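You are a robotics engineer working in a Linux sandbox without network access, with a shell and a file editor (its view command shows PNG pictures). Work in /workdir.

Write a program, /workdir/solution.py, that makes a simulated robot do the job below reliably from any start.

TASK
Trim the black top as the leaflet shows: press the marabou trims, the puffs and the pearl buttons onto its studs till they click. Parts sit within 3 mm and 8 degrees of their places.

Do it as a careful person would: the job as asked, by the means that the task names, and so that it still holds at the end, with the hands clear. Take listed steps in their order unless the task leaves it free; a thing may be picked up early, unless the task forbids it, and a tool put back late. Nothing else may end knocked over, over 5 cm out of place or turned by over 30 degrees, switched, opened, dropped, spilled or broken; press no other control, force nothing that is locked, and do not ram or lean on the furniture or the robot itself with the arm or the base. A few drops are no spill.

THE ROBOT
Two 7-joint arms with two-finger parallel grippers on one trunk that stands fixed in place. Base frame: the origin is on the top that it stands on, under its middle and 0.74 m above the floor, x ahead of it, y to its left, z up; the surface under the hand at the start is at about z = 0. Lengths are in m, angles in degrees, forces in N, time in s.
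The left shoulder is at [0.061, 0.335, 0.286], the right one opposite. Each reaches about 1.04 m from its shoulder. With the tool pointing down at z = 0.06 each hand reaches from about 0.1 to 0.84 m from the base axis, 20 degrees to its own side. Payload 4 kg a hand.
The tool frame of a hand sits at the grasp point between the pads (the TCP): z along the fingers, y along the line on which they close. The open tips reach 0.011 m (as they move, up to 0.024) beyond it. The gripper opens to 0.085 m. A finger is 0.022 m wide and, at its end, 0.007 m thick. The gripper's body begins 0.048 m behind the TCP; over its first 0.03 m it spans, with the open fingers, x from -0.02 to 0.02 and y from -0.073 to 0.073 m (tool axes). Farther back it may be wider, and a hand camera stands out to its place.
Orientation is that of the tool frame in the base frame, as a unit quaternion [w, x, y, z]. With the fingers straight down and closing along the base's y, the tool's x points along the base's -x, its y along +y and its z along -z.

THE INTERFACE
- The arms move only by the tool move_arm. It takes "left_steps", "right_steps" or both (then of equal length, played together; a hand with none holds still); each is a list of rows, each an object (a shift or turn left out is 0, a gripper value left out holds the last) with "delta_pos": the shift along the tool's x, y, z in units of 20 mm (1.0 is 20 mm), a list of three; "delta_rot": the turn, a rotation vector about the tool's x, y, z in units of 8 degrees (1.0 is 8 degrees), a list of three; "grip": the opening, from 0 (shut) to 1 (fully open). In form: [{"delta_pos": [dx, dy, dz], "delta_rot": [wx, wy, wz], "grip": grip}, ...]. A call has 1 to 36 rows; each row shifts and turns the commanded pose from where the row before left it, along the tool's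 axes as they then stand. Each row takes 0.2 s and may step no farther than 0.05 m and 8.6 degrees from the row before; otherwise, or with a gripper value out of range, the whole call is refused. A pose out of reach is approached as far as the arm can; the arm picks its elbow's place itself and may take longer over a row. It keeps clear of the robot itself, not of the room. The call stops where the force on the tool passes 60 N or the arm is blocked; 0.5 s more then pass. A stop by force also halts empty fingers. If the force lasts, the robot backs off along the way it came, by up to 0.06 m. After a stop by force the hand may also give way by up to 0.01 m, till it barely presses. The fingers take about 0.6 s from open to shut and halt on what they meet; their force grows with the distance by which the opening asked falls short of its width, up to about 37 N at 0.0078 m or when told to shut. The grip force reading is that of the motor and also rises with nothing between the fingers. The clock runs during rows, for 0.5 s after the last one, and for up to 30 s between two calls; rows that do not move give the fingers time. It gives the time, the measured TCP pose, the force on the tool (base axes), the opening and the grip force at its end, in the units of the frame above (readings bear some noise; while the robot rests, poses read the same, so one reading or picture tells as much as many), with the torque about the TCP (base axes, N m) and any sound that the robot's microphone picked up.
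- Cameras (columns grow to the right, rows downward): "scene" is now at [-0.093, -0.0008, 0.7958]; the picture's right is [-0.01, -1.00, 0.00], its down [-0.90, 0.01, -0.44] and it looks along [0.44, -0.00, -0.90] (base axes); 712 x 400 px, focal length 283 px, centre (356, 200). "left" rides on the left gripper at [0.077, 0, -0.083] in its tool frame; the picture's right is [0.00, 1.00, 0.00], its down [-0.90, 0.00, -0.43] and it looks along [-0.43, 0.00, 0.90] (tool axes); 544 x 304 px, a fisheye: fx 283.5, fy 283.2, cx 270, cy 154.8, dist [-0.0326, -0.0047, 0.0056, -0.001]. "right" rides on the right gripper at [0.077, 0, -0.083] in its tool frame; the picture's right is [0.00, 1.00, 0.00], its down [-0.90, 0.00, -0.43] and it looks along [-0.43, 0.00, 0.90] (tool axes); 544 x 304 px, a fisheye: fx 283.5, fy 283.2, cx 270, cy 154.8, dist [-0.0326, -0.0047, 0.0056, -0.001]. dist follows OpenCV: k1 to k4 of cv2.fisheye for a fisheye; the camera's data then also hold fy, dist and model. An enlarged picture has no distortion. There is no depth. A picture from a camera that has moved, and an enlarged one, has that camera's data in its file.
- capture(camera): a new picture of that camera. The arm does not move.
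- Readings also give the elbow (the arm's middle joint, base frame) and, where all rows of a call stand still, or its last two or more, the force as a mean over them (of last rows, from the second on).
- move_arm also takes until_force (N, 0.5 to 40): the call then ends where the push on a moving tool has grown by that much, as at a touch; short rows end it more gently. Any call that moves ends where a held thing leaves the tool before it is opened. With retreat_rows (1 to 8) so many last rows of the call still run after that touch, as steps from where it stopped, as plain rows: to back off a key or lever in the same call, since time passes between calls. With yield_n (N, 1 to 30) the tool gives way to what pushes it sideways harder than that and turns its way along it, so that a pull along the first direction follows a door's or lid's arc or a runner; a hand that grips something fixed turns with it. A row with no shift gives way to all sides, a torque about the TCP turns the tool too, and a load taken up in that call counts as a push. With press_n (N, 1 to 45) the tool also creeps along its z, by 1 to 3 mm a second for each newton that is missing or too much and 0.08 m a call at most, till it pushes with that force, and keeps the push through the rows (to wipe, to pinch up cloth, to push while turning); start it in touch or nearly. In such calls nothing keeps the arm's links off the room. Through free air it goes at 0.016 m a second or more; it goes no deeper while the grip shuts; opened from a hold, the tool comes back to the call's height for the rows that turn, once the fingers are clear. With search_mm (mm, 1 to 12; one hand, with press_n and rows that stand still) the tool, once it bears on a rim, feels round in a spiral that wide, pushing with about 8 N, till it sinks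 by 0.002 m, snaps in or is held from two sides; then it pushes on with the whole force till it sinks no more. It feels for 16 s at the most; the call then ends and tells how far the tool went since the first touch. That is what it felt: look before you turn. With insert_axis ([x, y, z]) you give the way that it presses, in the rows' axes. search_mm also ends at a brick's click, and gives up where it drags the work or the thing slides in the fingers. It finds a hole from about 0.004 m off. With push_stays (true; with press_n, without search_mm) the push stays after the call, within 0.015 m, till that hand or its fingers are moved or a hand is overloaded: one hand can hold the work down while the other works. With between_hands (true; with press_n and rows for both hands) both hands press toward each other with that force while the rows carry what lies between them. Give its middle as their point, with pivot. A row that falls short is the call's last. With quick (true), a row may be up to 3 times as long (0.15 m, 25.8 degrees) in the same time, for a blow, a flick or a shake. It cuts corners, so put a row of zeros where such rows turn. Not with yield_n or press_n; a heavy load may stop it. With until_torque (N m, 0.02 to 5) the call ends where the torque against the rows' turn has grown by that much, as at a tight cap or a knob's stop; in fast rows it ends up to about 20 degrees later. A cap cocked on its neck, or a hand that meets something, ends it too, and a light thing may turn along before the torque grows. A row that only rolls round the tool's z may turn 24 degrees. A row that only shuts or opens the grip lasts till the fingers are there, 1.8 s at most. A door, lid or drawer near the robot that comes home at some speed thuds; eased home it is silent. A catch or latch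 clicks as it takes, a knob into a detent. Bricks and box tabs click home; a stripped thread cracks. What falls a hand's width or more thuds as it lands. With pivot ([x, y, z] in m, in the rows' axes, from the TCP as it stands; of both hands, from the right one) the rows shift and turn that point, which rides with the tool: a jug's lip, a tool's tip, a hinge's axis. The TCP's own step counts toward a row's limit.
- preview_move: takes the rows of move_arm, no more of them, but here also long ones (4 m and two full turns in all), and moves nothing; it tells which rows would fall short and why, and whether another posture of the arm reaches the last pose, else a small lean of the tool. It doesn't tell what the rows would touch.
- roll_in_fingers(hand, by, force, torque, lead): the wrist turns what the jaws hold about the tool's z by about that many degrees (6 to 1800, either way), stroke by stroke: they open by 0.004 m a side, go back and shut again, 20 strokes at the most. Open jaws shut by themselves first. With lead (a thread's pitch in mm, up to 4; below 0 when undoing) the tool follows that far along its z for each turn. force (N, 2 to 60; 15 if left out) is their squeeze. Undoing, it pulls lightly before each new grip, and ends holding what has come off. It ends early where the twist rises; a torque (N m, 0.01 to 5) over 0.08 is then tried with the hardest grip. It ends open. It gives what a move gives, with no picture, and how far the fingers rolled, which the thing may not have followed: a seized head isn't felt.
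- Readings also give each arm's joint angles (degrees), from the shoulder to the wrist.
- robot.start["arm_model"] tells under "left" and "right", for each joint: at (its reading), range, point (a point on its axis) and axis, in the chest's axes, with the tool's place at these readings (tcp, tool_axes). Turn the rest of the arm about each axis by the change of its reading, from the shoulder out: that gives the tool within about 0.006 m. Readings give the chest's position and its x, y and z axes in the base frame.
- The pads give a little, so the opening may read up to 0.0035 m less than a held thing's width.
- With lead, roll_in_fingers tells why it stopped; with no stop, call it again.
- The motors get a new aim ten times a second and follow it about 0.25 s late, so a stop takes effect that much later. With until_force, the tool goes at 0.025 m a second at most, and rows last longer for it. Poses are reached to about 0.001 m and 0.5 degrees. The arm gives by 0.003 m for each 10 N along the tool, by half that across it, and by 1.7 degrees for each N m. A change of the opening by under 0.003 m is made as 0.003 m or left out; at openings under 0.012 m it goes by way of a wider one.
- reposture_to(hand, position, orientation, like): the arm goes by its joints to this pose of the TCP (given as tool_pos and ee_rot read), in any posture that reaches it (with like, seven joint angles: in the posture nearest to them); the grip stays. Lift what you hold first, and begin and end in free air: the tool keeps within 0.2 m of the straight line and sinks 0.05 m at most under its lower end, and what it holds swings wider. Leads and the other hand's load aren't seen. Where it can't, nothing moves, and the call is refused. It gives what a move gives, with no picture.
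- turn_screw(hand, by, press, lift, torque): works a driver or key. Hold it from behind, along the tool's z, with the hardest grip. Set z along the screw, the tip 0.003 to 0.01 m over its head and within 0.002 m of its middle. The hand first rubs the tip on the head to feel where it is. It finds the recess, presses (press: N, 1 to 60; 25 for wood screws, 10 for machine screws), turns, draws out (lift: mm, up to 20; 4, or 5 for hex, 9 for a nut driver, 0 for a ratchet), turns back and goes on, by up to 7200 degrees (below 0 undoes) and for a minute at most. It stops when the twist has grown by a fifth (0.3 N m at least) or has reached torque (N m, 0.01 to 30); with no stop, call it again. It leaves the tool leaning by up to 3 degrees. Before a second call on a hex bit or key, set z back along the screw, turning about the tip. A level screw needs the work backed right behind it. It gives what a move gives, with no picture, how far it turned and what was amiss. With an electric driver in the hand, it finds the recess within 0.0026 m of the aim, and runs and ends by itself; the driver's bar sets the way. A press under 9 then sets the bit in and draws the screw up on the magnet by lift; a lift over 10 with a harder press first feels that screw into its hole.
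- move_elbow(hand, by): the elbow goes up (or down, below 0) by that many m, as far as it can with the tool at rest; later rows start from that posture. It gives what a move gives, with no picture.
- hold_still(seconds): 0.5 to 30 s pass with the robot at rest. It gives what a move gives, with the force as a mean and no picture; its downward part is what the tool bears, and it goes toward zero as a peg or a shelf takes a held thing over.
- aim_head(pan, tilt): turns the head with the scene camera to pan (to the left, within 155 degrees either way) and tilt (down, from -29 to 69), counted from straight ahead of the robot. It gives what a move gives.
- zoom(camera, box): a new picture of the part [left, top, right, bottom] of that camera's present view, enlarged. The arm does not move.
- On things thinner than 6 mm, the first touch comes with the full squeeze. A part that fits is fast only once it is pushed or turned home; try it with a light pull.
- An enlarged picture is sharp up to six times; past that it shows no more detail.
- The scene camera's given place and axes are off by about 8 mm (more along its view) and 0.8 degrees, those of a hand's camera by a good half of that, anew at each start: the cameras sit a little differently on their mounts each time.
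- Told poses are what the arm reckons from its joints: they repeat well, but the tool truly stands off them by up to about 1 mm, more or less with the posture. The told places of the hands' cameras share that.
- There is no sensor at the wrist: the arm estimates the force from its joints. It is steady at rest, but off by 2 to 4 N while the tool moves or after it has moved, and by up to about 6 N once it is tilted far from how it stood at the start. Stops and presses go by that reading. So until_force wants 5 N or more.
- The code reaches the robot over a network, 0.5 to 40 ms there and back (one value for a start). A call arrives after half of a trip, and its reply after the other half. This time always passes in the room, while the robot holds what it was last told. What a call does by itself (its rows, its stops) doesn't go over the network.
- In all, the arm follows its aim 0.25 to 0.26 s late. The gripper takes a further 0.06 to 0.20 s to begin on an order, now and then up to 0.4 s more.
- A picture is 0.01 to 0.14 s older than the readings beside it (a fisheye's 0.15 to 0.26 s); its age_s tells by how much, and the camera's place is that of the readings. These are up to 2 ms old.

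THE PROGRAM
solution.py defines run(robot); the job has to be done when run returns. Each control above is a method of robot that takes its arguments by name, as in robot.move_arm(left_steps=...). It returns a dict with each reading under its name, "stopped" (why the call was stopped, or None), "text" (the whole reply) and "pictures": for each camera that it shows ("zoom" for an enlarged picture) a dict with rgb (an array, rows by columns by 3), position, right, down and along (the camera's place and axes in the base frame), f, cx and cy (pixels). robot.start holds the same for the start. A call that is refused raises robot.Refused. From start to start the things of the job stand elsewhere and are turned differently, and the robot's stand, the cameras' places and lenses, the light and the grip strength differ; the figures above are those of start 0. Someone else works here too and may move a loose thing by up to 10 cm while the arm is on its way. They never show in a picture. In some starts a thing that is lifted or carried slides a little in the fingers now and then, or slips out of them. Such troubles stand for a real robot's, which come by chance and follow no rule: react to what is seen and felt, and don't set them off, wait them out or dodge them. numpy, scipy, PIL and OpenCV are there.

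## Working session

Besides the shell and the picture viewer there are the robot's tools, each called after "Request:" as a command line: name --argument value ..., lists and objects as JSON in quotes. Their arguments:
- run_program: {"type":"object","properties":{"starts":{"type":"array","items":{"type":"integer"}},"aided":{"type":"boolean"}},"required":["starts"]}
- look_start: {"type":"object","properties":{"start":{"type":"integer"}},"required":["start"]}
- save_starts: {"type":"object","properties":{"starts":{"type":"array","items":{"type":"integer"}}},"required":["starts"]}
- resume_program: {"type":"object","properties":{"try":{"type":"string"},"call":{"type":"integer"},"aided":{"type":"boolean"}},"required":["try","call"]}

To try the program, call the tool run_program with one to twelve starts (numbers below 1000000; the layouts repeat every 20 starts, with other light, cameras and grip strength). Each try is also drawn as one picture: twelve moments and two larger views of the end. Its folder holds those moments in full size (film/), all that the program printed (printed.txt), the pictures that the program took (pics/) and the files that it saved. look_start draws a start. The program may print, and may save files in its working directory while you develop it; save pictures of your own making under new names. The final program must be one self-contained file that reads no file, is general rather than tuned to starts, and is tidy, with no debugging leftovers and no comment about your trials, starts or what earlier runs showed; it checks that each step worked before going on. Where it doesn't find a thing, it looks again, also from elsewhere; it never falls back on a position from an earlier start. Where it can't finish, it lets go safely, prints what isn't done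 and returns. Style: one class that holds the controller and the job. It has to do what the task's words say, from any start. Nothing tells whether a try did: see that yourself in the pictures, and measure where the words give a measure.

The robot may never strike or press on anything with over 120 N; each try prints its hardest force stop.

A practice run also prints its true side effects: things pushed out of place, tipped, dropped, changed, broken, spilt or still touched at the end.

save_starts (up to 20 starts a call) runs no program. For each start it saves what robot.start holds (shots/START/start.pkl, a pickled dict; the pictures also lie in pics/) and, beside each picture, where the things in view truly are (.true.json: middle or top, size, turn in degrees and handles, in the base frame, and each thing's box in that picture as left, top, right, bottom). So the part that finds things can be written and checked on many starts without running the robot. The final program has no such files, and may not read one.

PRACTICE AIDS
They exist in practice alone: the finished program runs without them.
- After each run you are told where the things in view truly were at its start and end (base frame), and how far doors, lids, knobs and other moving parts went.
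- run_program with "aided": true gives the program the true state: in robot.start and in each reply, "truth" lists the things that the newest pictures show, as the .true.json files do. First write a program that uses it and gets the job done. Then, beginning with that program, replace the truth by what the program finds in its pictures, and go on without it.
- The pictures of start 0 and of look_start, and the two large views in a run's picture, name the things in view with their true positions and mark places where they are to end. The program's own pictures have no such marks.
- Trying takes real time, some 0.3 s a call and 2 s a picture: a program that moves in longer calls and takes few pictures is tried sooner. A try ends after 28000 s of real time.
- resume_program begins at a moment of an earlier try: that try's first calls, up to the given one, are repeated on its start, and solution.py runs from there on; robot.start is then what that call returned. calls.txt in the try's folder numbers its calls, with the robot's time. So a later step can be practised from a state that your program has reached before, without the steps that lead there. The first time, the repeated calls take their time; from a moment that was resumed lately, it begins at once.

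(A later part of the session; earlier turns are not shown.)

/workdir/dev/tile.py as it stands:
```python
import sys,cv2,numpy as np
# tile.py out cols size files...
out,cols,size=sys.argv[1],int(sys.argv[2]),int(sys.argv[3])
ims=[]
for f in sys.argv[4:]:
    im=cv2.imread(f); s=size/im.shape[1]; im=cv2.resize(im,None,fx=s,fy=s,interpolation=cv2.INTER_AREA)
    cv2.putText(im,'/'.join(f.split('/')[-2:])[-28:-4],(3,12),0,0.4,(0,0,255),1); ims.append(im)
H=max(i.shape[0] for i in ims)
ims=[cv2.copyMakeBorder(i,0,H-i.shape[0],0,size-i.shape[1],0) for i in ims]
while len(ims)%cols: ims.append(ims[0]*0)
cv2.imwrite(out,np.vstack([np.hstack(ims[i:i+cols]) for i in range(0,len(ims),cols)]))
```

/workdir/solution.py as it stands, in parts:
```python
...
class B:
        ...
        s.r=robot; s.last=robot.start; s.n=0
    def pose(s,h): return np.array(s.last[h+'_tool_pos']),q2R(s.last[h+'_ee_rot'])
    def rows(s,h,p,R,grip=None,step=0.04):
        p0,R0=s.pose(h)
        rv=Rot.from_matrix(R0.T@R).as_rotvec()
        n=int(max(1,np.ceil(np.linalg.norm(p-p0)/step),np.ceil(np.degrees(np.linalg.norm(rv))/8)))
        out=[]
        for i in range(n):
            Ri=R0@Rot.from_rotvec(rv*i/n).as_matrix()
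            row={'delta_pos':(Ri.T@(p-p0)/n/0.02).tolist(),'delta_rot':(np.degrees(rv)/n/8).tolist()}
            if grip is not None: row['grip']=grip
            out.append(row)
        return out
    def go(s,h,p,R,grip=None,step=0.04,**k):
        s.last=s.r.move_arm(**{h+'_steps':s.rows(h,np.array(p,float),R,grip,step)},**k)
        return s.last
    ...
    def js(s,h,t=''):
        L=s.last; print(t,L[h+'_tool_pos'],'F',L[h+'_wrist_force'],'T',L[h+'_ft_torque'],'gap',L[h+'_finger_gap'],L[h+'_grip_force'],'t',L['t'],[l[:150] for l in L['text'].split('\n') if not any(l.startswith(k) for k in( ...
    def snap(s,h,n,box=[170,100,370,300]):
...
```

```bash
cd /workdir
cat > dev/kin.py <<'E'
import numpy as np,pickle,json
from scipy.spatial.transform import Rotation as Rot
np.set_printoptions(precision=3,suppress=True,linewidth=150)
def down(yaw=0.0): return Rot.from_euler('z',yaw,degrees=True).as_matrix()@np.diag([-1.,1,-1])
class Arm:
    def __init__(s,d,h):
        m=d['arm_model'][h]; c=np.array(d['chest position'])
        s.q0=np.radians(m['at']); s.P=np.array(m['point'])+c; s.A=np.array(m['axis']); s.A/=np.linalg.norm(s.A,axis=1)[:,None]
        s.tcp=np.array(m['tcp'])+c; s.R=np.array(m['tool_axes']).T
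    def fk(s,q):
        R=np.eye(3);t=np.zeros(3);P=[];A=[]
        for i in range(7):
            P.append(R@s.P[i]+t);A.append(R@s.A[i])
            Ri=Rot.from_rotvec(s.A[i]*(q[i]-s.q0[i])).as_matrix()
            t=t+R@(s.P[i]-Ri@s.P[i]);R=R@Ri
        return R@s.tcp+t,R@s.R,np.array(P),np.array(A)
    def track(s,q,p,R,w=np.ones(7),n=20):
        p0,R0,_,_=s.fk(q); rv=Rot.from_matrix(R0.T@R).as_rotvec()
        for k in list(range(1,n+1))+[n]:
            pt=p0+(p-p0)*k/n; Rt=R0@Rot.from_rotvec(rv*k/n).as_matrix()
            pc,Rc,P,A=s.fk(q); J=np.vstack([np.cross(A,pc-P).T,A.T])
            e=np.r_[pt-pc,Rot.from_matrix(Rt@Rc.T).as_rotvec()]
            q=q+w*(J.T@np.linalg.solve((J*w)@J.T,e))
        return q
if __name__=='__main__':
    d=pickle.load(open('shots/0/start.pkl','rb')); a=Arm(d,'right')
    print(a.fk(np.zeros(7))); print(Arm(d,'left').fk(np.zeros(7)))
    Q=[[36.1, 22.0, 60.8, 95.0, -19.9, 74.7, -151.8],[40.6, 7.0, 40.7, 105.9, -5.1, 68.9, -88.5],[60.3, 8.5, 25.7, 109.1, -3.9, 63.3, -122.8],[52.7, 8.2, 17.9, 109.2, -3.2, 63.0, -33.8],[43.0, 8.4, 5.9, 108.6, -0.7, 63.1, 53.3],[38.4, 13.6, 11.3, 124.9, -3.7, 41.8, 65.3],[55.0, 24.6, 8.4, 107.1, -4.6, 48.5, 45.6],[70.7, 26.2, 30.7, 107.9, -17.2, 50.3, -31.4],[58.6, 15.0, 36.1, 125.6, -12.9, 42.9, -14.2],[75.2, 19.6, 58.8, 126.1, -23.7, 45.7, -90.7],[85.4, 32.4, 53.5, 107.7, -30.9, 56.2, -107.7]]
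    for q0,q1 in zip(Q,Q[1:]):
        p,R,_,_=a.fk(np.radians(q1)); print(p,np.degrees(a.track(np.radians(q0),p,R))-q1)
    for s in range(20):
        th={}
        for c in ('scene','left','right'):
            for t in json.load(open(f'shots/{s}/pics/000_{c}.true.json'))['things']: th[(t['name'],tuple(t['centre']))]=t
        o=[]
        for t in th.values():
            if 'leaf' in t['name']: continue
            c=np.array(t['centre'][:2]); r=sorted(np.linalg.norm(c-[0.06,y]) for y in(0.33,-0.33))
            b=np.array([0.06,0.33*np.sign(c[1])]); az=np.degrees(np.arctan2(*(c-b)[::-1]))
            if r[0]<0.25: o.append(f"{t['name'].split()[1]} {c} r={r[0]:.3f}/{r[1]:.3f}"+(f" rel{(t['yaw']-az+90)%180-90:.0f}" if 'trim' in t['name'] else ''))
        print(s,' | '.join(o))
E
python3 dev/kin.py
```

```text
(array([ 0.06 , -0.329,  1.331]), array([[-1., -0., -0.],
       [ 0., -1., -0.],
       [-0., -0.,  1.]]), array([[ 0.06 , -0.33 ,  0.158],
       [ 0.06 , -0.335,  0.286],
       [ 0.06 , -0.342,  0.496],
       [ 0.06 , -0.335,  0.707],
       [ 0.06 , -0.329,  0.915],
       [ 0.06 , -0.329,  1.021],
       [ 0.06 , -0.329,  1.189]]), array([[ 0.,  0.,  1.],
       [-0.,  1.,  0.],
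       [-0., -0., -1.],
       [-0.,  1.,  0.],
       [ 0.,  0., -1.],
       [ 0.,  1.,  0.],
       [ 0.,  0., -1.]]))
(array([0.06 , 0.328, 1.331]), array([[-1.,  0.,  0.],
       [-0., -1., -0.],
       [ 0., -0.,  1.]]), array([[0.06 , 0.33 , 0.158],
       [0.06 , 0.335, 0.286],
       [0.06 , 0.342, 0.496],
       [0.06 , 0.335, 0.707],
       [0.06 , 0.329, 0.915],
       [0.06 , 0.329, 1.021],
       [0.06 , 0.329, 1.189]]), array([[ 0.,  0., -1.],
       [ 0.,  1.,  0.],
       [-0., -0.,  1.],
       [ 0.,  1., -0.],
       [ 0.,  0.,  1.],
       [-0.,  1., -0.],
       [ 0., -0.,  1.]]))
[ 0.399 -0.3    0.28 ] [ 1.215  0.088  1.425  0.031 -0.202  0.025  0.275]
[ 0.33  -0.119  0.25 ] [ 1.636  0.066  1.911  0.049 -0.316  0.026  0.399]
[ 0.33  -0.122  0.25 ] [-1.488 -0.016 -1.712 -0.046  0.267 -0.016 -0.329]
[ 0.33 -0.12  0.25] [ 1.947 -0.029  2.235  0.062 -0.359  0.006  0.428]
[ 0.33  -0.18   0.151] [-2.499 -0.015 -2.991 -0.084  1.043 -0.046 -1.19 ]
[ 0.33  -0.019  0.15 ] [-0.436 -0.008 -0.597 -0.017  0.33  -0.019 -0.325]
[ 0.33  -0.021  0.151] [ 0.604  0.134  0.875  0.022 -0.504  0.125  0.506]
[ 0.33  -0.18   0.151] [-0.56  -0.082 -0.709 -0.017  0.28  -0.053 -0.333]
[ 0.331 -0.18   0.151] [ 0.248  0.121  0.379  0.006 -0.213  0.085  0.258]
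[ 0.33  -0.019  0.15 ] [-0.208 -0.133 -0.369 -0.007  0.242 -0.124 -0.244]
0 trim [0.209 0.356] r=0.151/0.702 rel85 | trim [0.073 0.143] r=0.187/0.473 rel65 | trim [ 0.253 -0.394] r=0.203/0.749 rel77
1 trim [0.197 0.482] r=0.205/0.823 rel38 | trim [ 0.146 -0.175] r=0.177/0.512 rel3
2 trim [0.24  0.378] r=0.186/0.731 rel49 | button [ 0.268 -0.361] r=0.210/0.722
3 trim [0.049 0.205] r=0.125/0.535 rel64 | trim [ 0.167 -0.313] r=0.108/0.652 rel39 | puff [0.217 0.302] r=0.159/0.651 | button [ 0.297 -0.358] r=0.239/0.728 | button [ 0.218 -0.418] r=0.181/0.765
4 trim [ 0.261 -0.366] r=0.204/0.724 rel13 | button [ 0.133 -0.191] r=0.157/0.526 | button [ 0.257 -0.26 ] r=0.209/0.622
5 trim [ 0.173 -0.405] r=0.136/0.744 rel-29 | puff [0.133 0.138] r=0.205/0.474
6 trim [ 0.304 -0.341] r=0.244/0.714 rel-48 | puff [0.262 0.284] r=0.207/0.646
7 trim [0.237 0.399] r=0.190/0.750 rel-16 | trim [ 0.19  -0.423] r=0.160/0.764 rel-19 | trim [ 0.194 -0.306] r=0.136/0.650 rel27 | button [ 0.303 -0.308] r=0.244/0.683
8 trim [0.289 0.265] r=0.238/0.638 rel-65 | trim [ 0.236 -0.439] r=0.207/0.789 rel45 | trim [ 0.233 -0.349] r=0.174/0.701 rel6
9 trim [0.178 0.391] r=0.133/0.731 rel59 | trim [0.166 0.18 ] r=0.184/0.521 rel-68
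10 trim [0.227 0.295] r=0.171/0.647 rel-75 | puff [0.293 0.314] r=0.234/0.685 | button [ 0.229 -0.296] r=0.172/0.648 | button [ 0.266 -0.38 ] r=0.212/0.739
11 trim [0.202 0.428] r=0.173/0.771 rel-33 | trim [ 0.291 -0.337] r=0.231/0.706 rel-86 | puff [0.292 0.247] r=0.246/0.622 | puff [0.155 0.266] r=0.115/0.604
12 trim [0.167 0.224] r=0.151/0.564 rel69 | trim [ 0.256 -0.301] r=0.198/0.661 rel58
13 trim [0.189 0.365] r=0.134/0.707 rel-7 | trim [ 0.106 -0.253] r=0.090/0.585 rel-60
14 trim [0.238 0.47 ] r=0.226/0.820 rel74 | puff [0.173 0.339] r=0.113/0.678 | button [ 0.255 -0.317] r=0.195/0.676 | button [ 0.156 -0.296] r=0.102/0.633
15 puff [0.138 0.179] r=0.170/0.515 | button [ 0.189 -0.282] r=0.138/0.625
16 button [ 0.165 -0.242] r=0.137/0.582
17 trim [0.204 0.32 ] r=0.144/0.666 rel66 | trim [0.3   0.282] r=0.245/0.657 rel-64 | trim [ 0.218 -0.379] r=0.165/0.726 rel53 | puff [0.118 0.133] r=0.205/0.467
18 trim [ 0.257 -0.227] r=0.222/0.591 rel66 | trim [ 0.286 -0.404] r=0.238/0.768 rel52 | puff [0.153 0.517] r=0.209/0.852
19 trim [0.195 0.392] r=0.149/0.735 rel-4 | trim [ 0.177 -0.311] r=0.119/0.652 rel34
```

```bash
cd /workdir
mkdir -p src; cat > src/0_head.py <<'E'
"""Trims the black top: buttons, white trims, black trims and puffs, in the leaflet's order."""
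import itertools
from types import SimpleNamespace

import cv2
import numpy as np
from scipy import ndimage
from scipy.optimize import least_squares
from scipy.spatial.transform import Rotation

HANDS = ("left", "right")
UP = np.array([0.0, 0.0, 1.0])

# The kit. The board's frame lies in the middle of the studs, x toward the straps.
ROW = (-0.155, -0.079, -0.038, 0.038, 0.079, 0.155)
STUDS = np.array([(0.0735, y) for y in ROW] + [(-0.1097, y) for y in ROW]
                 + [(0.0235, 0), (-0.0196, 0), (-0.0627, 0), (0.1385, -0.095), (0.1385, 0.095)])
STUD_Z = 0.0225
STUD_RADIUS = 0.0065

# The hand.
FULL_GAP = 0.085
TIP = 0.024
JOINT_MARGIN = np.radians([12, 6, 12, 3, 12, 6, 12])


def turn(axis, degrees):
    """Rotation matrix about the x, y or z axis."""
    return Rotation.from_euler(axis, degrees, degrees=True).as_matrix()


def pointing_down(yaw, pitch=0.0, roll=0.0):
    """Tool orientation; the hand's camera lies toward the heading `yaw`."""
    return turn("z", yaw) @ np.diag([1.0, -1.0, -1.0]) @ turn("y", pitch) @ turn("x", roll)


def heading(vector):
    return np.degrees(np.arctan2(vector[1], vector[0]))


def wrap(angle, period=360.0):
    return (angle + period / 2) % period - period / 2


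def to_segment(points, a, b):
    """Distance of each point from the segment a-b."""
    a, b = np.asarray(a, float), np.asarray(b, float)
    share = np.clip((points - a) @ (b - a) / max((b - a) @ (b - a), 1e-12), 0, 1)
    return np.linalg.norm(points - a - share[..., None] * (b - a), axis=-1)


class TopTrimmer:
    def __init__(self, robot):
        self.robot = robot
        self.state = robot.start
        self.arms = {hand: self.read_arm_model(hand) for hand in HANDS}
        self.mount = {camera: np.zeros(6) for camera in HANDS + ("scene",)}
        self.board = None
        self.room = None
        self.parts = []
E
cat > src/1_kin.py <<'E'

    # ------------------------------------------------------------------ kinematics

    def read_arm_model(self, hand):
        model = self.robot.start["arm_model"][hand]
        chest = np.array(self.robot.start["chest position"])
        chest_axes = np.array(self.robot.start["chest axes"]).T
        axes = np.array(model["axis"]) @ chest_axes.T
        axes /= np.linalg.norm(axes, axis=1)[:, None]
        cross = np.array([np.cross(np.eye(3), axis) for axis in axes])
        points = np.array(model["point"]) @ chest_axes.T + chest
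        tcp = chest_axes @ model["tcp"] + chest
        return SimpleNamespace(
            at=np.radians(model["at"]), limits=np.radians(model["range"]), axes=axes,
            cross=cross, cross2=cross @ cross, points=points, tcp=tcp,
            tool=chest_axes @ np.array(model["tool_axes"]).T,
            shoulder=np.r_[points[0, :2], points[1, 2]],
            upper=np.linalg.norm(points[3] - points[1]), fore=np.linalg.norm(points[5] - points[3]),
            wrist=np.linalg.norm(tcp - points[5]))

    def forward(self, hand, q):
        """Tool position and orientation, and the joints' points and axes."""
        arm = self.arms[hand]
        change = (q - arm.at)[:, None, None]
        turns = np.eye(3) + np.sin(change) * arm.cross + (1 - np.cos(change)) * arm.cross2
        rot, shift = np.eye(3), np.zeros(3)
        points, axes = np.empty((7, 3)), np.empty((7, 3))
        for i in range(7):
            points[i], axes[i] = rot @ arm.points[i] + shift, rot @ arm.axes[i]
            rot = rot @ turns[i]
            shift = points[i] - rot @ arm.points[i]
        return rot @ arm.tcp + shift, rot @ arm.tool, points, axes

    def follow(self, hand, q, pos, rot, rounds=6):
        """The joints after the least motion from q to a nearby pose, or None if out of range."""
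        for _ in range(rounds):
            now, now_rot, points, axes = self.forward(hand, q)
            error = np.r_[pos - now, cv2.Rodrigues(rot @ now_rot.T)[0].ravel()]
            if np.linalg.norm(error) < 1e-3:
                limits = self.arms[hand].limits
                inside = (q > limits[:, 0] + JOINT_MARGIN) & (q < limits[:, 1] - JOINT_MARGIN)
                return q if inside.all() else None
            jacobian = np.vstack([np.cross(axes, now - points).T, axes.T])
            step = jacobian.T @ np.linalg.solve(jacobian @ jacobian.T + 1e-6 * np.eye(6), error)
            q = q + step * min(1.0, 0.3 / np.abs(step).max())
        return None

    def posture(self, hand, pos, rot):
        """Joints for a tool pose with the elbow up, or None if there are none."""
        arm = self.arms[hand]
        reach = pos - arm.wrist * rot[:, 2] - arm.shoulder
        span = np.linalg.norm(reach)
        if not arm.upper - arm.fore + 0.1 < span < arm.upper + arm.fore - 0.012:
            return None
        bearing = np.arctan2(reach[1], reach[0])
        outward = np.array([np.cos(bearing), np.sin(bearing), 0.0])
        q = np.zeros(7)
        q[0] = bearing * arm.axes[0, 2]
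        q[1] = np.arccos(reach[2] / span) - np.arccos(
            (arm.upper ** 2 + span ** 2 - arm.fore ** 2) / (2 * arm.upper * span))
        q[3] = np.arccos((span ** 2 - arm.upper ** 2 - arm.fore ** 2) / (2 * arm.upper * arm.fore))
        q[5] = np.pi - np.arctan2(rot[:, 2] @ outward, -rot[2, 2]) - q[1] - q[3]
        _, unrolled, _, axes = self.forward(hand, q)
        q[6] = np.arctan2(np.cross(unrolled[:, 0], rot[:, 0]) @ axes[6], unrolled[:, 0] @ rot[:, 0])
        return self.follow(hand, q, pos, rot, rounds=14)

    def joints(self, hand):
        return np.radians(self.state[hand + "_joint angles"])

    def pose(self, hand):
        w, x, y, z = self.state[hand + "_ee_rot"]
        return np.array(self.state[hand + "_tool_pos"]), Rotation.from_quat([x, y, z, w]).as_matrix()

    def gap(self, hand):
        return self.state[hand + "_finger_gap"]

    # ------------------------------------------------------------------ clearances

    @staticmethod
    def hand_balls(pos, rot, gap):
        """Balls (x, y, z, radius) that cover the gripper, its camera and the wrist."""
        half = gap / 2
        side = [(x, half + 0.004, z, 0.004) for x in (-0.007, 0.007) for z in (0.020, 0.011)]
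        side += [(x, y, z, r) for x in (-0.007, 0.007) for y, z, r in (
            (half + 0.011, 0.0, 0.008), (half + 0.026, -0.02, 0.012), (0.052 + 0.12 * gap, -0.05, 0.013))]
        side += [(0, 0.046, -0.072, 0.022), (0.05, 0.022, -0.16, 0.028)]
        middle = [(0, 0, -0.07, 0.03), (0, 0, -0.10, 0.04), (0, 0, -0.13, 0.04), (0, 0, -0.17, 0.042),
                  (0, 0, -0.21, 0.042), (0.083, 0, -0.097, 0.028), (0.05, 0, -0.11, 0.025)]
        balls = np.array(side + [(x, -y, z, r) for x, y, z, r in side] + middle)
        balls[:, :3] = balls[:, :3] @ rot.T + pos
        return balls

    def arm_balls(self, hand, q):
        """Balls that cover the upper arm, and those that cover the forearm."""
        pos, _, points, _ = self.forward(hand, q)
        upper = np.linspace(np.r_[points[1], 0.06], np.r_[points[3], 0.06], 9)
        fore = np.linspace(np.r_[points[3], 0.055], np.r_[points[5], 0.05], 7)
        wrist = np.r_[0.8 * points[5] + 0.2 * pos, 0.048]
        return upper, np.vstack([fore, wrist])

    def robot_balls(self, hand):
        """Balls that cover one arm as it stands."""
        return np.vstack([*self.arm_balls(hand, self.joints(hand)),
                          self.hand_balls(*self.pose(hand), self.gap(hand))])

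    def room_clearance(self, points):
        """Distance of each point from the walls, the leaflet, the head's mast and the arms' bases."""
        room = self.room
        local = (points - room.leaflet_foot) @ turn("z", room.leaflet_yaw)
        beside = np.abs(local[:, 1]) - LEAFLET_HALF_WIDTH
        before = np.maximum.reduce([local @ LEAFLET_NORMAL - 0.006, -local[:, 0], local[:, 2] - LEAFLET_HEIGHT])
        leaflet = (np.hypot(np.maximum(beside, 0), np.maximum(before, 0))
                   + np.minimum(np.maximum(beside, before), 0))
        bases = [to_segment(points, arm.shoulder * [1, 1, 0], arm.shoulder) - 0.05 for arm in self.arms.values()]
        mast = [to_segment(points, a, b) - radius for a, b, radius in MAST]
        return np.minimum.reduce([room.back - points[:, 0], room.left - points[:, 1], leaflet, *bases, *mast])

    def clearance(self, hand, q, gap, other):
        """The least room that an arm has in posture q; `other` are the other arm's balls."""
        pos, rot, _, _ = self.forward(hand, q)
        upper, fore = self.arm_balls(hand, q)
        gripper = self.hand_balls(pos, rot, gap)
        balls = np.vstack([upper[4:], fore, gripper])
        gaps = [(self.room_clearance(balls[:, :3]) - balls[:, 3]).min()]
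        for ours, theirs, keep in ((balls, other, 0.03), (gripper, upper, 0.0)):
            apart = np.linalg.norm(ours[:, None, :3] - theirs[:, :3], axis=2) - ours[:, 3:] - theirs[:, 3]
            gaps.append(apart.min() - keep)
        return min(gaps)

    @staticmethod
    def other(hand):
        return HANDS[1 - HANDS.index(hand)]
E
sed -i 's/^# The hand\.$/LEAFLET_HALF_WIDTH = 0.21\nLEAFLET_HEIGHT = 0.265\nLEAFLET_NORMAL = np.array([-0.819, 0.0, 0.574])\n\n# The robot.\nMAST = (((0, 0, 0), (0, 0, 0.3), 0.06), ((-0.02, 0, 0.3), (-0.12, 0, 0.8), 0.06))/' src/0_head.py
cat > src/2_move.py <<'E'

    # ------------------------------------------------------------------ motion

    def call(self, control, **arguments):
        self.state = getattr(self.robot, control)(**arguments)
        return self.state

    def play(self, hand, rows, **options):
        """Plays rows; returns why they were stopped, or None."""
        for first in range(0, len(rows), 36):
            if self.call("move_arm", **{hand + "_steps": rows[first:first + 36]}, **options)["stopped"]:
                return self.state["stopped"]
        return None

    @staticmethod
    def line(start, end, step=0.03, degrees=7.0):
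        """Poses along the straight way between two poses, without the first."""
        rotvec = Rotation.from_matrix(start[1].T @ end[1]).as_rotvec()
        count = int(np.ceil(max(np.linalg.norm(end[0] - start[0]) / step,
                                np.degrees(np.linalg.norm(rotvec)) / degrees, 1)))
        return [(start[0] + (end[0] - start[0]) * share, start[1] @ Rotation.from_rotvec(rotvec * share).as_matrix())
                for share in np.arange(1, count + 1) / count]

    def rows(self, hand, poses):
        """The rows that lead from the present pose through these."""
        poses = [self.pose(hand)] + poses
        return [{"delta_pos": (a[1].T @ (b[0] - a[0]) / 0.02).tolist(),
                 "delta_rot": (Rotation.from_matrix(a[1].T @ b[1]).as_rotvec(degrees=True) / 8).tolist()}
                for a, b in zip(poses, poses[1:])]

    def move(self, hand, pos, rot, step=0.03, **options):
        return self.play(hand, self.rows(hand, self.line(self.pose(hand), (pos, rot), step)), **options)

    def set_gap(self, hand, gap):
        self.play(hand, [{"grip": float(np.clip(gap / FULL_GAP, 0, 1))}])

    def trace(self, hand, q, poses, gap):
        """The last posture and the least clearance of an arm that follows poses from posture q."""
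        other = self.robot_balls(self.other(hand))
        least = np.inf
        for pos, rot in poses:
            q = self.follow(hand, q, pos, rot)
            if q is None:
                return None, -np.inf
            least = min(least, self.clearance(hand, q, gap, other))
        return q, least

    def swing_clearance(self, hand, start, end, other):
        """The least clearance on the way from one posture to another, joint by joint."""
        count = int(np.abs(end - start).max() / 0.06) + 2
        least = np.inf
        for q in np.linspace(start, end, count)[1:]:
            height = self.forward(hand, q)[0][2]
            least = min(least, self.clearance(hand, q, self.gap(hand), other), height - 0.075)
            if least < 0:
                break
        return least

    def swing(self, hand, goal):
        """Takes an empty hand to a posture by its joints, through a high one if need be."""
        start, other = self.joints(hand), self.robot_balls(self.other(hand))
        wanted = min([0.025] + [0.8 * self.clearance(hand, q, self.gap(hand), other) for q in (start, goal)])
        routes = [[goal]]
        for radius, share in itertools.product((0.36, 0.28), (0.5, 0.0, 1.0)):
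            spot = self.arms[hand].shoulder + [radius, 0, -0.05]
            high = self.posture(hand, spot, pointing_down(0))
            for bearing in (start[0] + share * (goal[0] - start[0]), 0.0):
                routes.append([np.r_[bearing, high[1:6], q[6]] for q in (start, goal)] + [goal])
        for route in routes:
            legs = list(zip([start] + route, route))
            if all(self.swing_clearance(hand, a, b, other) >= wanted for a, b in legs):
                return all(self.reposture(hand, q) for q in route)
        return False

    def reposture(self, hand, q):
        pos, rot, _, _ = self.forward(hand, q)
        x, y, z, w = Rotation.from_matrix(rot).as_quat()
        try:
            self.call("reposture_to", hand=hand, position=pos.tolist(), orientation=[w, x, y, z],
                      like=np.degrees(q).tolist())
        except self.robot.Refused as refusal:
            self.note(f"the {hand} arm can't take a posture: {refusal}")
            return False
        return not self.state["stopped"]

    def note(self, text):
        print(f"[{self.state['t']:6.1f} s] {text}")
E
cat > dev/tail_common.py <<'E'

import pickle
def dsave(name,pic,**k):
    cv2.imwrite(name+'.png',pic['rgb'][...,::-1]); pickle.dump({**pic,**k},open(name+'.pkl','wb'))
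def js(t,h,tag=''):
    L=t.state; print(tag,L[h+'_tool_pos'],'F',L[h+'_wrist_force'],'T',L[h+'_ft_torque'],'gap',L[h+'_finger_gap'],'t',L['t'],[l[:60] for l in L['text'].split('\n') if not any(l.startswith(k) for k in('left','right','t:','chest','head','stops so'))])
def tr(r,name,near):
    for t in r.get('truth',[]):
        if name in t['name'] and np.linalg.norm(np.array(t['centre'][:2])-near[:2])<0.05: print('   truth',t['centre'],t['yaw'],t['tilt'],t['foot_top_z'])
E
cat > dev/aid_1.py <<'E'
def run(robot):
    t=TopTrimmer(robot); np.set_printoptions(precision=1,suppress=True)
    t.room=SimpleNamespace(leaflet_foot=np.array([0.4975,-0.1,0]),leaflet_yaw=0,back=0.68,left=0.53)
    def sw(h,p,R):
        q=t.posture(h,np.array(p),R); t0=t.state['t']; ok=t.swing(h,q); print(h,ok,np.degrees(q),np.degrees(t.joints(h)-q),(t.pose(h)[0]-p)*1000,round(t.state['t']-t0,1)); 
    def snap(h,n,box=[120,0,420,304]):
        r=robot.zoom(camera=h,box=box); dsave(n,r['pictures']['zoom'],tp=t.pose(h),truth=r.get('truth')); return r
    sw('left',[0.42,0.33,0.25],pointing_down(0)); print(t.state['text'][-200:])
    sw('right',[0.42,-0.33,0.25],pointing_down(60))
    r=robot.zoom(camera='scene',box=[180,0,540,200]); dsave('hands',r['pictures']['zoom'],state={k:v for k,v in t.state.items() if k!='pictures'})
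    def job(h,name,src,yaw,zg,dst,yaw2,g,n,offs):
        src=np.array(src); dst=np.array(dst); R=pointing_down(yaw); R2=pointing_down(yaw2)
        sw(h,np.r_[src,0.13],R); t.set_gap(h,g); snap(h,n+'0')
        t.move(h,np.r_[src,zg+0.02],R); t.move(h,np.r_[src,zg],R,0.01); snap(h,n+'1'); t.set_gap(h,0); js(t,h,'grasp'); tr(snap(h,n+'2'),name,src)
        t.move(h,np.r_[src,0.085],R); t.move(h,np.r_[dst,0.085],R2); js(t,h,'carried'); print(np.degrees(t.joints(h)))
        t.move(h,np.r_[dst,zg+0.032],R2); tr(snap(h,n+'3'),name,dst)
        for o in offs:
            R3=pointing_down(yaw2+o[2])
            for k in range(2): t.move(h,np.r_[dst+o[:2],zg+0.031],R3,0.005)
            t.move(h,np.r_[dst+o[:2],zg+0.015],R3,0.001,until_force=5); js(t,h,f'-- touch {o}')
            if t.pose(h)[0][2]<zg+0.025: break
        for f in (10,15,20,25,30,35,40,45):
            t.play(h,[{}]*5,press_n=f); js(t,h,f'press {f}')
        tr(snap(h,n+'4'),name,dst)
        t.set_gap(h,g); js(t,h,'open'); t.play(h,[{'delta_pos':[0,0,-1.5]}]*3); tr(snap(h,n+'5'),name,dst)
    job('right','trim',[0.422,-0.353],3,0.028,[0.2063,-0.1003],90,0.038,'k',[(0.004,0,0),(0,0.004,0),(0,0,5),(0,0.003,0),(0,0.002,0),(0,0,0)])
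    sw('right',[0.42,-0.40,0.25],pointing_down(0))
    job('left','trim',[0.488,0.183],67,0.028,[0.3895,-0.1003],90,0.038,'w',[(0.003,0,0),(0.002,0,0),(0,0,0)])
    job('left','puff',[0.574,0.28],-90,0.031,[0.4545,-0.005],-90,0.052,'p',[(0.004,0,0),(0.003,0,0),(0.002,0,0),(0,0,0)])
E
cat > dev/build.sh <<'E'
#!/bin/sh
# build.sh [tail]: solution.py from src (+ an experiment tail)
cd /workdir
if [ -n "$1" ]; then cat src/*.py dev/tail_common.py $1 > solution.py; else cat src/*.py > solution.py; fi
python3 -m py_compile solution.py
E
chmod +x dev/build.sh; dev/build.sh dev/aid_1.py
```

```text
(no output)
```

Request:
run_program --starts '[0]' --aided true

```text
start 0: the program ran to its end; ended at 140 s after 93 calls; force stops 0; side effects: none; picture: runs/008_start0/film.png
truly, at the start (base frame, m): marabou trim middle [0.488, 0.183, 0.01], turned -113.0 degrees; marabou trim middle [0.209, 0.356, 0.01], turned -85.0 degrees; marabou trim middle [0.073, 0.143, 0.01], turned -21.0 degrees; marabou trim middle [0.253, -0.394, 0.01], turned -121.0 degrees; marabou trim middle [0.404, -0.474, 0.01], turned -160.0 degrees; marabou trim middle [0.422, -0.353, 0.01], turned 3.0 degrees; marabou puff middle [0.574, 0.28, 0.014], turned 133.0 degrees; marabou puff middle [0.57, 0.178, 0.014], turned -155.0 degrees; pearl button middle [0.354, -0.411, 0.007], turned 139.0 degrees; pearl button middle [0.492, -0.41, 0.007], turned 142.0 degrees; pearl button middle [0.638, -0.393, 0.007], turned -49.0 degrees; trimming leaflet middle [0.594, -0.1, 0.133], turned -90.0 degrees
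truly, at the end (base frame, m): marabou trim middle [0.39, -0.1, 0.032], turned -90.0 degrees; marabou trim middle [0.209, 0.356, 0.01], turned -85.0 degrees; marabou trim middle [0.073, 0.143, 0.01], turned -21.0 degrees; marabou trim middle [0.253, -0.394, 0.01], turned -121.0 degrees; marabou trim middle [0.404, -0.474, 0.01], turned -160.0 degrees; marabou trim middle [0.491, -0.358, 0.01], turned -18.0 degrees; marabou puff middle [0.455, -0.005, 0.037], turned 134.0 degrees; marabou puff middle [0.57, 0.178, 0.014], turned -155.0 degrees; pearl button middle [0.354, -0.411, 0.007], turned 139.0 degrees; pearl button middle [0.492, -0.41, 0.007], turned 142.0 degrees; pearl button middle [0.638, -0.393, 0.007], turned -49.0 degrees; trimming leaflet middle [0.594, -0.1, 0.133], turned -90.0 degrees
, 0.02, 0.03] gap 0.022 t 81.6 []
press 25 [0.3904, -0.1011, 0.0519] F [-7.5, 8.6, 24.2] T [-0.26, 0.18, -0.2] gap 0.022 t 83.1 []
press 30 [0.3903, -0.101, 0.0518] F [-9.0, 9.5, 31.4] T [0.53, 0.29, 0.25] gap 0.022 t 84.7 []
press 35 [0.3903, -0.101, 0.0517] F [-10.1, 10.9, 35.4] T [0.47, 0.32, 0.26] gap 0.022 t 86.2 []
press 40 [0.39, -0.1007, 0.0506] F [-10.9, 12.4, 38.1] T [0.21, 0.4, 0.06] gap 0.022 t 87.7 ['heard: snap']
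press 45 [0.39, -0.1007, 0.0506] F [-12.6, 14.5, 45.2] T [0.35, 0.41, 0.1] gap 0.022 t 89.2 []
   truth [0.39, -0.1, 0.032] -90.0 0 [0.023, 0.042]
open [0.39, -0.1006, 0.0505] F [0.6, -0.3, -0.5] T [0.06, 0.13, 0.11] gap 0.038 t 90.6 []
   truth [0.39, -0.1, 0.032] -90.0 0 [0.023, 0.042]
left True [ 5.4 37.8  0.  86.8  0.  55.3 84.6] [-0.5  0.1 -0.6 -0.   0.3 -0.   0.1] [ 0.2  0.5 -0.3] 16.1
grasp [0.5743, 0.2795, 0.0315] F [1.9, -0.7, 0.5] T [0.08, 0.33, 0.14] gap 0.034 t 112.5 []
   truth [0.574, 0.28, 0.014] 133.0 0 [0.0, 0.028]
carried [0.4553, -0.0053, 0.0838] F [-0.5, -0.9, -0.4] T [0.1, -0.04, -0.01] gap 0.034 t 116.1 []
[39.9 41.8 -0.4 89.1  0.4 49.  49.3]
   truth [0.454, -0.004, 0.046] 133.0 0 [0.032, 0.061]
-- touch (0.004, 0, 0) [0.4584, -0.0053, 0.0573] F [1.0, -0.9, 0.8] T [0.07, 0.2, 0.09] gap 0.034 t 120.5 ['stopped in row 8 (left hand): the force on the tool changed ']
-- touch (0.003, 0, 0) [0.4557, -0.0056, 0.0551] F [-1.1, -0.5, 1.8] T [0.03, 0.28, 0.11] gap 0.034 t 124.6 ['stopped in row 11 (left hand): the force on the tool changed']
press 10 [0.4558, -0.0056, 0.0549] F [-3.1, 0.4, 9.9] T [0.03, 0.33, 0.11] gap 0.034 t 126.1 []
press 15 [0.4558, -0.0056, 0.0548] F [-4.7, 1.7, 15.7] T [0.1, 0.39, 0.11] gap 0.034 t 127.6 []
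press 20 [0.4557, -0.0057, 0.0548] F [-6.0, 2.6, 19.7] T [0.13, 0.39, 0.11] gap 0.034 t 129.2 []
press 25 [0.4552, -0.0056, 0.0539] F [-7.5, 4.3, 22.5] T [0.16, 0.34, 0.03] gap 0.034 t 130.7 ['heard: snap']
press 30 [0.4552, -0.0056, 0.0539] F [-10.1, 5.7, 30.9] T [0.25, 0.44, 0.01] gap 0.034 t 132.2 []
press 35 [0.4552, -0.0055, 0.0538] F [-10.9, 6.7, 34.5] T [0.26, 0.51, -0.13] gap 0.034 t 133.7 []
press 40 [0.4552, -0.0055, 0.0538] F [-12.5, 8.5, 40.6] T [0.24, 0.56, -0.15] gap 0.034 t 135.2 []
press 45 [0.4552, -0.0054, 0.0537] F [-13.7, 9.3, 44.9] T [0.28, 0.62, -0.19] gap 0.034 t 136.7 []
   truth [0.455, -0.005, 0.037] 134.0 0 [0.023, 0.051]
open [0.4552, -0.0054, 0.0536] F [1.9, -0.1, 0.1] T [0.08, 0.21, 0.07] gap 0.0528 t 138.7 []
   truth [0.455, -0.005, 0.037] 134.0 0 [0.023, 0.051]
```

```bash
cd /workdir; d=$(ls -d runs/* | tail -1); cut -c1-175 $d/printed.txt | head -52
```

```text
left True [ -0.2  10.8   0.1 105.6  -0.   63.6   0.2] [ 1.5  0.   1.7 -0.  -0.3  0.2  0.4] [-0.3  0.  -0.4] 7.8
.8, 95.0, -19.9, 74.7, -151.8]
right_elbow: [0.197, -0.2412, 0.6741]
chest position: [0.0, -0.0001, 0.2859]
chest axes: [[1.0, 0.0, 0.0], [0.0, 1.0, 0.0], [0.0, 0.0, 1.0]]
head pan, tilt: [-0.6, 63.7]
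right True [ -0.2  10.7   0.1 105.7  -0.   63.6  60.2] [ 0.1  0.1  0.3 -0.1 -0.2  0.1  0.3] [ 0.3 -0.4  0. ] 11.4
right True [ -3.8  21.8   0.  117.2  -0.   41.    6.8] [ 0.4  0.1  0.6 -0.2 -0.3  0.3  0.5] [-0.2 -0.2 -0.3] 3.4
grasp [0.4216, -0.3527, 0.0281] F [-1.5, -0.5, -0.5] T [0.13, -0.04, -0.04] gap 0.0 t 27.0 []
carried [0.2066, -0.0997, 0.0855] F [-1.3, -0.2, -0.7] T [0.26, -0.19, -0.02] gap 0.0 t 31.1 []
[ 40.   21.7 -22.  135.2  19.3  25.6  12. ]
-- touch (0.004, 0, 0) [0.2104, -0.1012, 0.0453] F [-1.2, 0.7, 0.3] T [-0.1, -0.1, 0.03] gap 0.0 t 36.9 ['stopped in row 15 (right hand): the force on the tool change']
press 10 [0.2103, -0.1012, 0.0452] F [-1.8, -0.5, 9.1] T [-0.06, -0.05, 0.02] gap 0.0 t 38.4 []
press 15 [0.2103, -0.1012, 0.0452] F [-2.1, -1.3, 14.9] T [-0.05, -0.06, 0.03] gap 0.0 t 39.9 []
press 20 [0.2103, -0.1012, 0.0452] F [-2.6, -1.9, 21.0] T [-0.07, -0.04, 0.01] gap 0.0 t 41.4 []
press 25 [0.2103, -0.1012, 0.0452] F [-2.8, -2.4, 24.0] T [-0.11, -0.04, 0.0] gap 0.0 t 42.9 []
press 30 [0.2103, -0.1012, 0.0452] F [-3.1, -3.0, 29.7] T [-0.11, -0.01, -0.02] gap 0.0 t 44.4 []
press 35 [0.2103, -0.1012, 0.0452] F [-3.7, -3.7, 35.7] T [-0.12, -0.02, 0.0] gap 0.0 t 46.0 []
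press 40 [0.2103, -0.1012, 0.0451] F [-4.0, -4.3, 41.5] T [-0.11, 0.02, -0.01] gap 0.0 t 47.5 []
press 45 [0.2102, -0.1012, 0.0451] F [-4.3, -4.5, 44.5] T [-0.15, 0.01, -0.02] gap 0.0 t 49.0 []
open [0.2101, -0.101, 0.0451] F [-1.2, -0.8, -0.7] T [0.01, -0.17, -0.14] gap 0.038 t 51.1 []
right True [-11.2  11.6   0.1 104.6  -0.   63.8  11.2] [ 0.1  0.   0.2 -0.2 -0.2  0.3  0.1] [-0.3 -0.4  0.3] 2.7
left True [ 18.8  30.9   0.  100.3   0.   48.7 -85.8] [-0.2 -0.1 -0.   0.4 -0.2 -0.4  0.4] [ 0.2  0.5 -0.3] 5.1
grasp [0.4879, 0.1833, 0.0289] F [0.7, -1.7, -1.2] T [0.25, 0.21, 0.07] gap 0.022 t 64.4 []
   truth [0.488, 0.184, 0.01] -113.0 0 [0.001, 0.02]
carried [0.3887, -0.1005, 0.0852] F [-0.3, -0.4, -0.5] T [0.05, 0.03, 0.0] gap 0.022 t 68.1 []
[  56.6   44.2    7.3   83.7   -6.6   52.6 -137.2]
   truth [0.391, -0.099, 0.041] -90.0 0 [0.031, 0.05]
-- touch (0.003, 0, 0) [0.3929, -0.1005, 0.0544] F [0.3, -0.4, 0.4] T [0.09, 0.08, 0.08] gap 0.022 t 73.0 ['stopped in row 11 (left hand): the force on the tool changed']
-- touch (0.002, 0, 0) [0.3907, -0.1007, 0.0523] F [-1.1, -0.5, 0.9] T [0.1, 0.01, 0.04] gap 0.022 t 77.1 ['stopped in row 10 (left hand): the force on the tool changed']
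press 10 [0.3907, -0.1009, 0.0519] F [-4.9, 2.9, 9.7] T [0.03, -0.06, -0.06] gap 0.022 t 78.6 []
press 15 [0.3907, -0.101, 0.0519] F [-6.4, 4.7, 16.2] T [0.39, -0.02, 0.15] gap 0.022 t 80.1 []
press 20 [0.3907, -0.1009, 0.0518] F [-6.3, 3.5, 17.9] T [0.53, 0.02, 0.03] gap 0.022 t 81.6 []
press 25 [0.3904, -0.1011, 0.0519] F [-7.5, 8.6, 24.2] T [-0.26, 0.18, -0.2] gap 0.022 t 83.1 []
press 30 [0.3903, -0.101, 0.0518] F [-9.0, 9.5, 31.4] T [0.53, 0.29, 0.25] gap 0.022 t 84.7 []
press 35 [0.3903, -0.101, 0.0517] F [-10.1, 10.9, 35.4] T [0.47, 0.32, 0.26] gap 0.022 t 86.2 []
press 40 [0.39, -0.1007, 0.0506] F [-10.9, 12.4, 38.1] T [0.21, 0.4, 0.06] gap 0.022 t 87.7 ['heard: snap']
press 45 [0.39, -0.1007, 0.0506] F [-12.6, 14.5, 45.2] T [0.35, 0.41, 0.1] gap 0.022 t 89.2 []
   truth [0.39, -0.1, 0.032] -90.0 0 [0.023, 0.042]
open [0.39, -0.1006, 0.0505] F [0.6, -0.3, -0.5] T [0.06, 0.13, 0.11] gap 0.038 t 90.6 []
   truth [0.39, -0.1, 0.032] -90.0 0 [0.023, 0.042]
left True [ 5.4 37.8  0.  86.8  0.  55.3 84.6] [-0.5  0.1 -0.6 -0.   0.3 -0.   0.1] [ 0.2  0.5 -0.3] 16.1
grasp [0.5743, 0.2795, 0.0315] F [1.9, -0.7, 0.5] T [0.08, 0.33, 0.14] gap 0.034 t 112.5 []
   truth [0.574, 0.28, 0.014] 133.0 0 [0.0, 0.028]
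carried [0.4553, -0.0053, 0.0838] F [-0.5, -0.9, -0.4] T [0.1, -0.04, -0.01] gap 0.034 t 116.1 []
[39.9 41.8 -0.4 89.1  0.4 49.  49.3]
   truth [0.454, -0.004, 0.046] 133.0 0 [0.032, 0.061]
-- touch (0.004, 0, 0) [0.4584, -0.0053, 0.0573] F [1.0, -0.9, 0.8] T [0.07, 0.2, 0.09] gap 0.034 t 120.5 ['stopped in row 8 (left hand): the force on the tool changed ']
-- touch (0.003, 0, 0) [0.4557, -0.0056, 0.0551] F [-1.1, -0.5, 1.8] T [0.03, 0.28, 0.11] gap 0.034 t 124.6 ['stopped in row 11 (left hand): the force on the tool changed']
press 10 [0.4558, -0.0056, 0.0549] F [-3.1, 0.4, 9.9] T [0.03, 0.33, 0.11] gap 0.034 t 126.1 []
press 15 [0.4558, -0.0056, 0.0548] F [-4.7, 1.7, 15.7] T [0.1, 0.39, 0.11] gap 0.034 t 127.6 []
press 20 [0.4557, -0.0057, 0.0548] F [-6.0, 2.6, 19.7] T [0.13, 0.39, 0.11] gap 0.034 t 129.2 []
```

```bash
cd /workdir
d=runs/008_start0; python3 dev/tile.py v/a.png 4 380 $d/k0.png $d/k1.png $d/w0.png $d/w2.png $d/w3.png $d/w5.png $d/p0.png $d/p2.png $d/p3.png $d/p5.png $d/k3.png $d/hands.png
```

```text
(no output)
```

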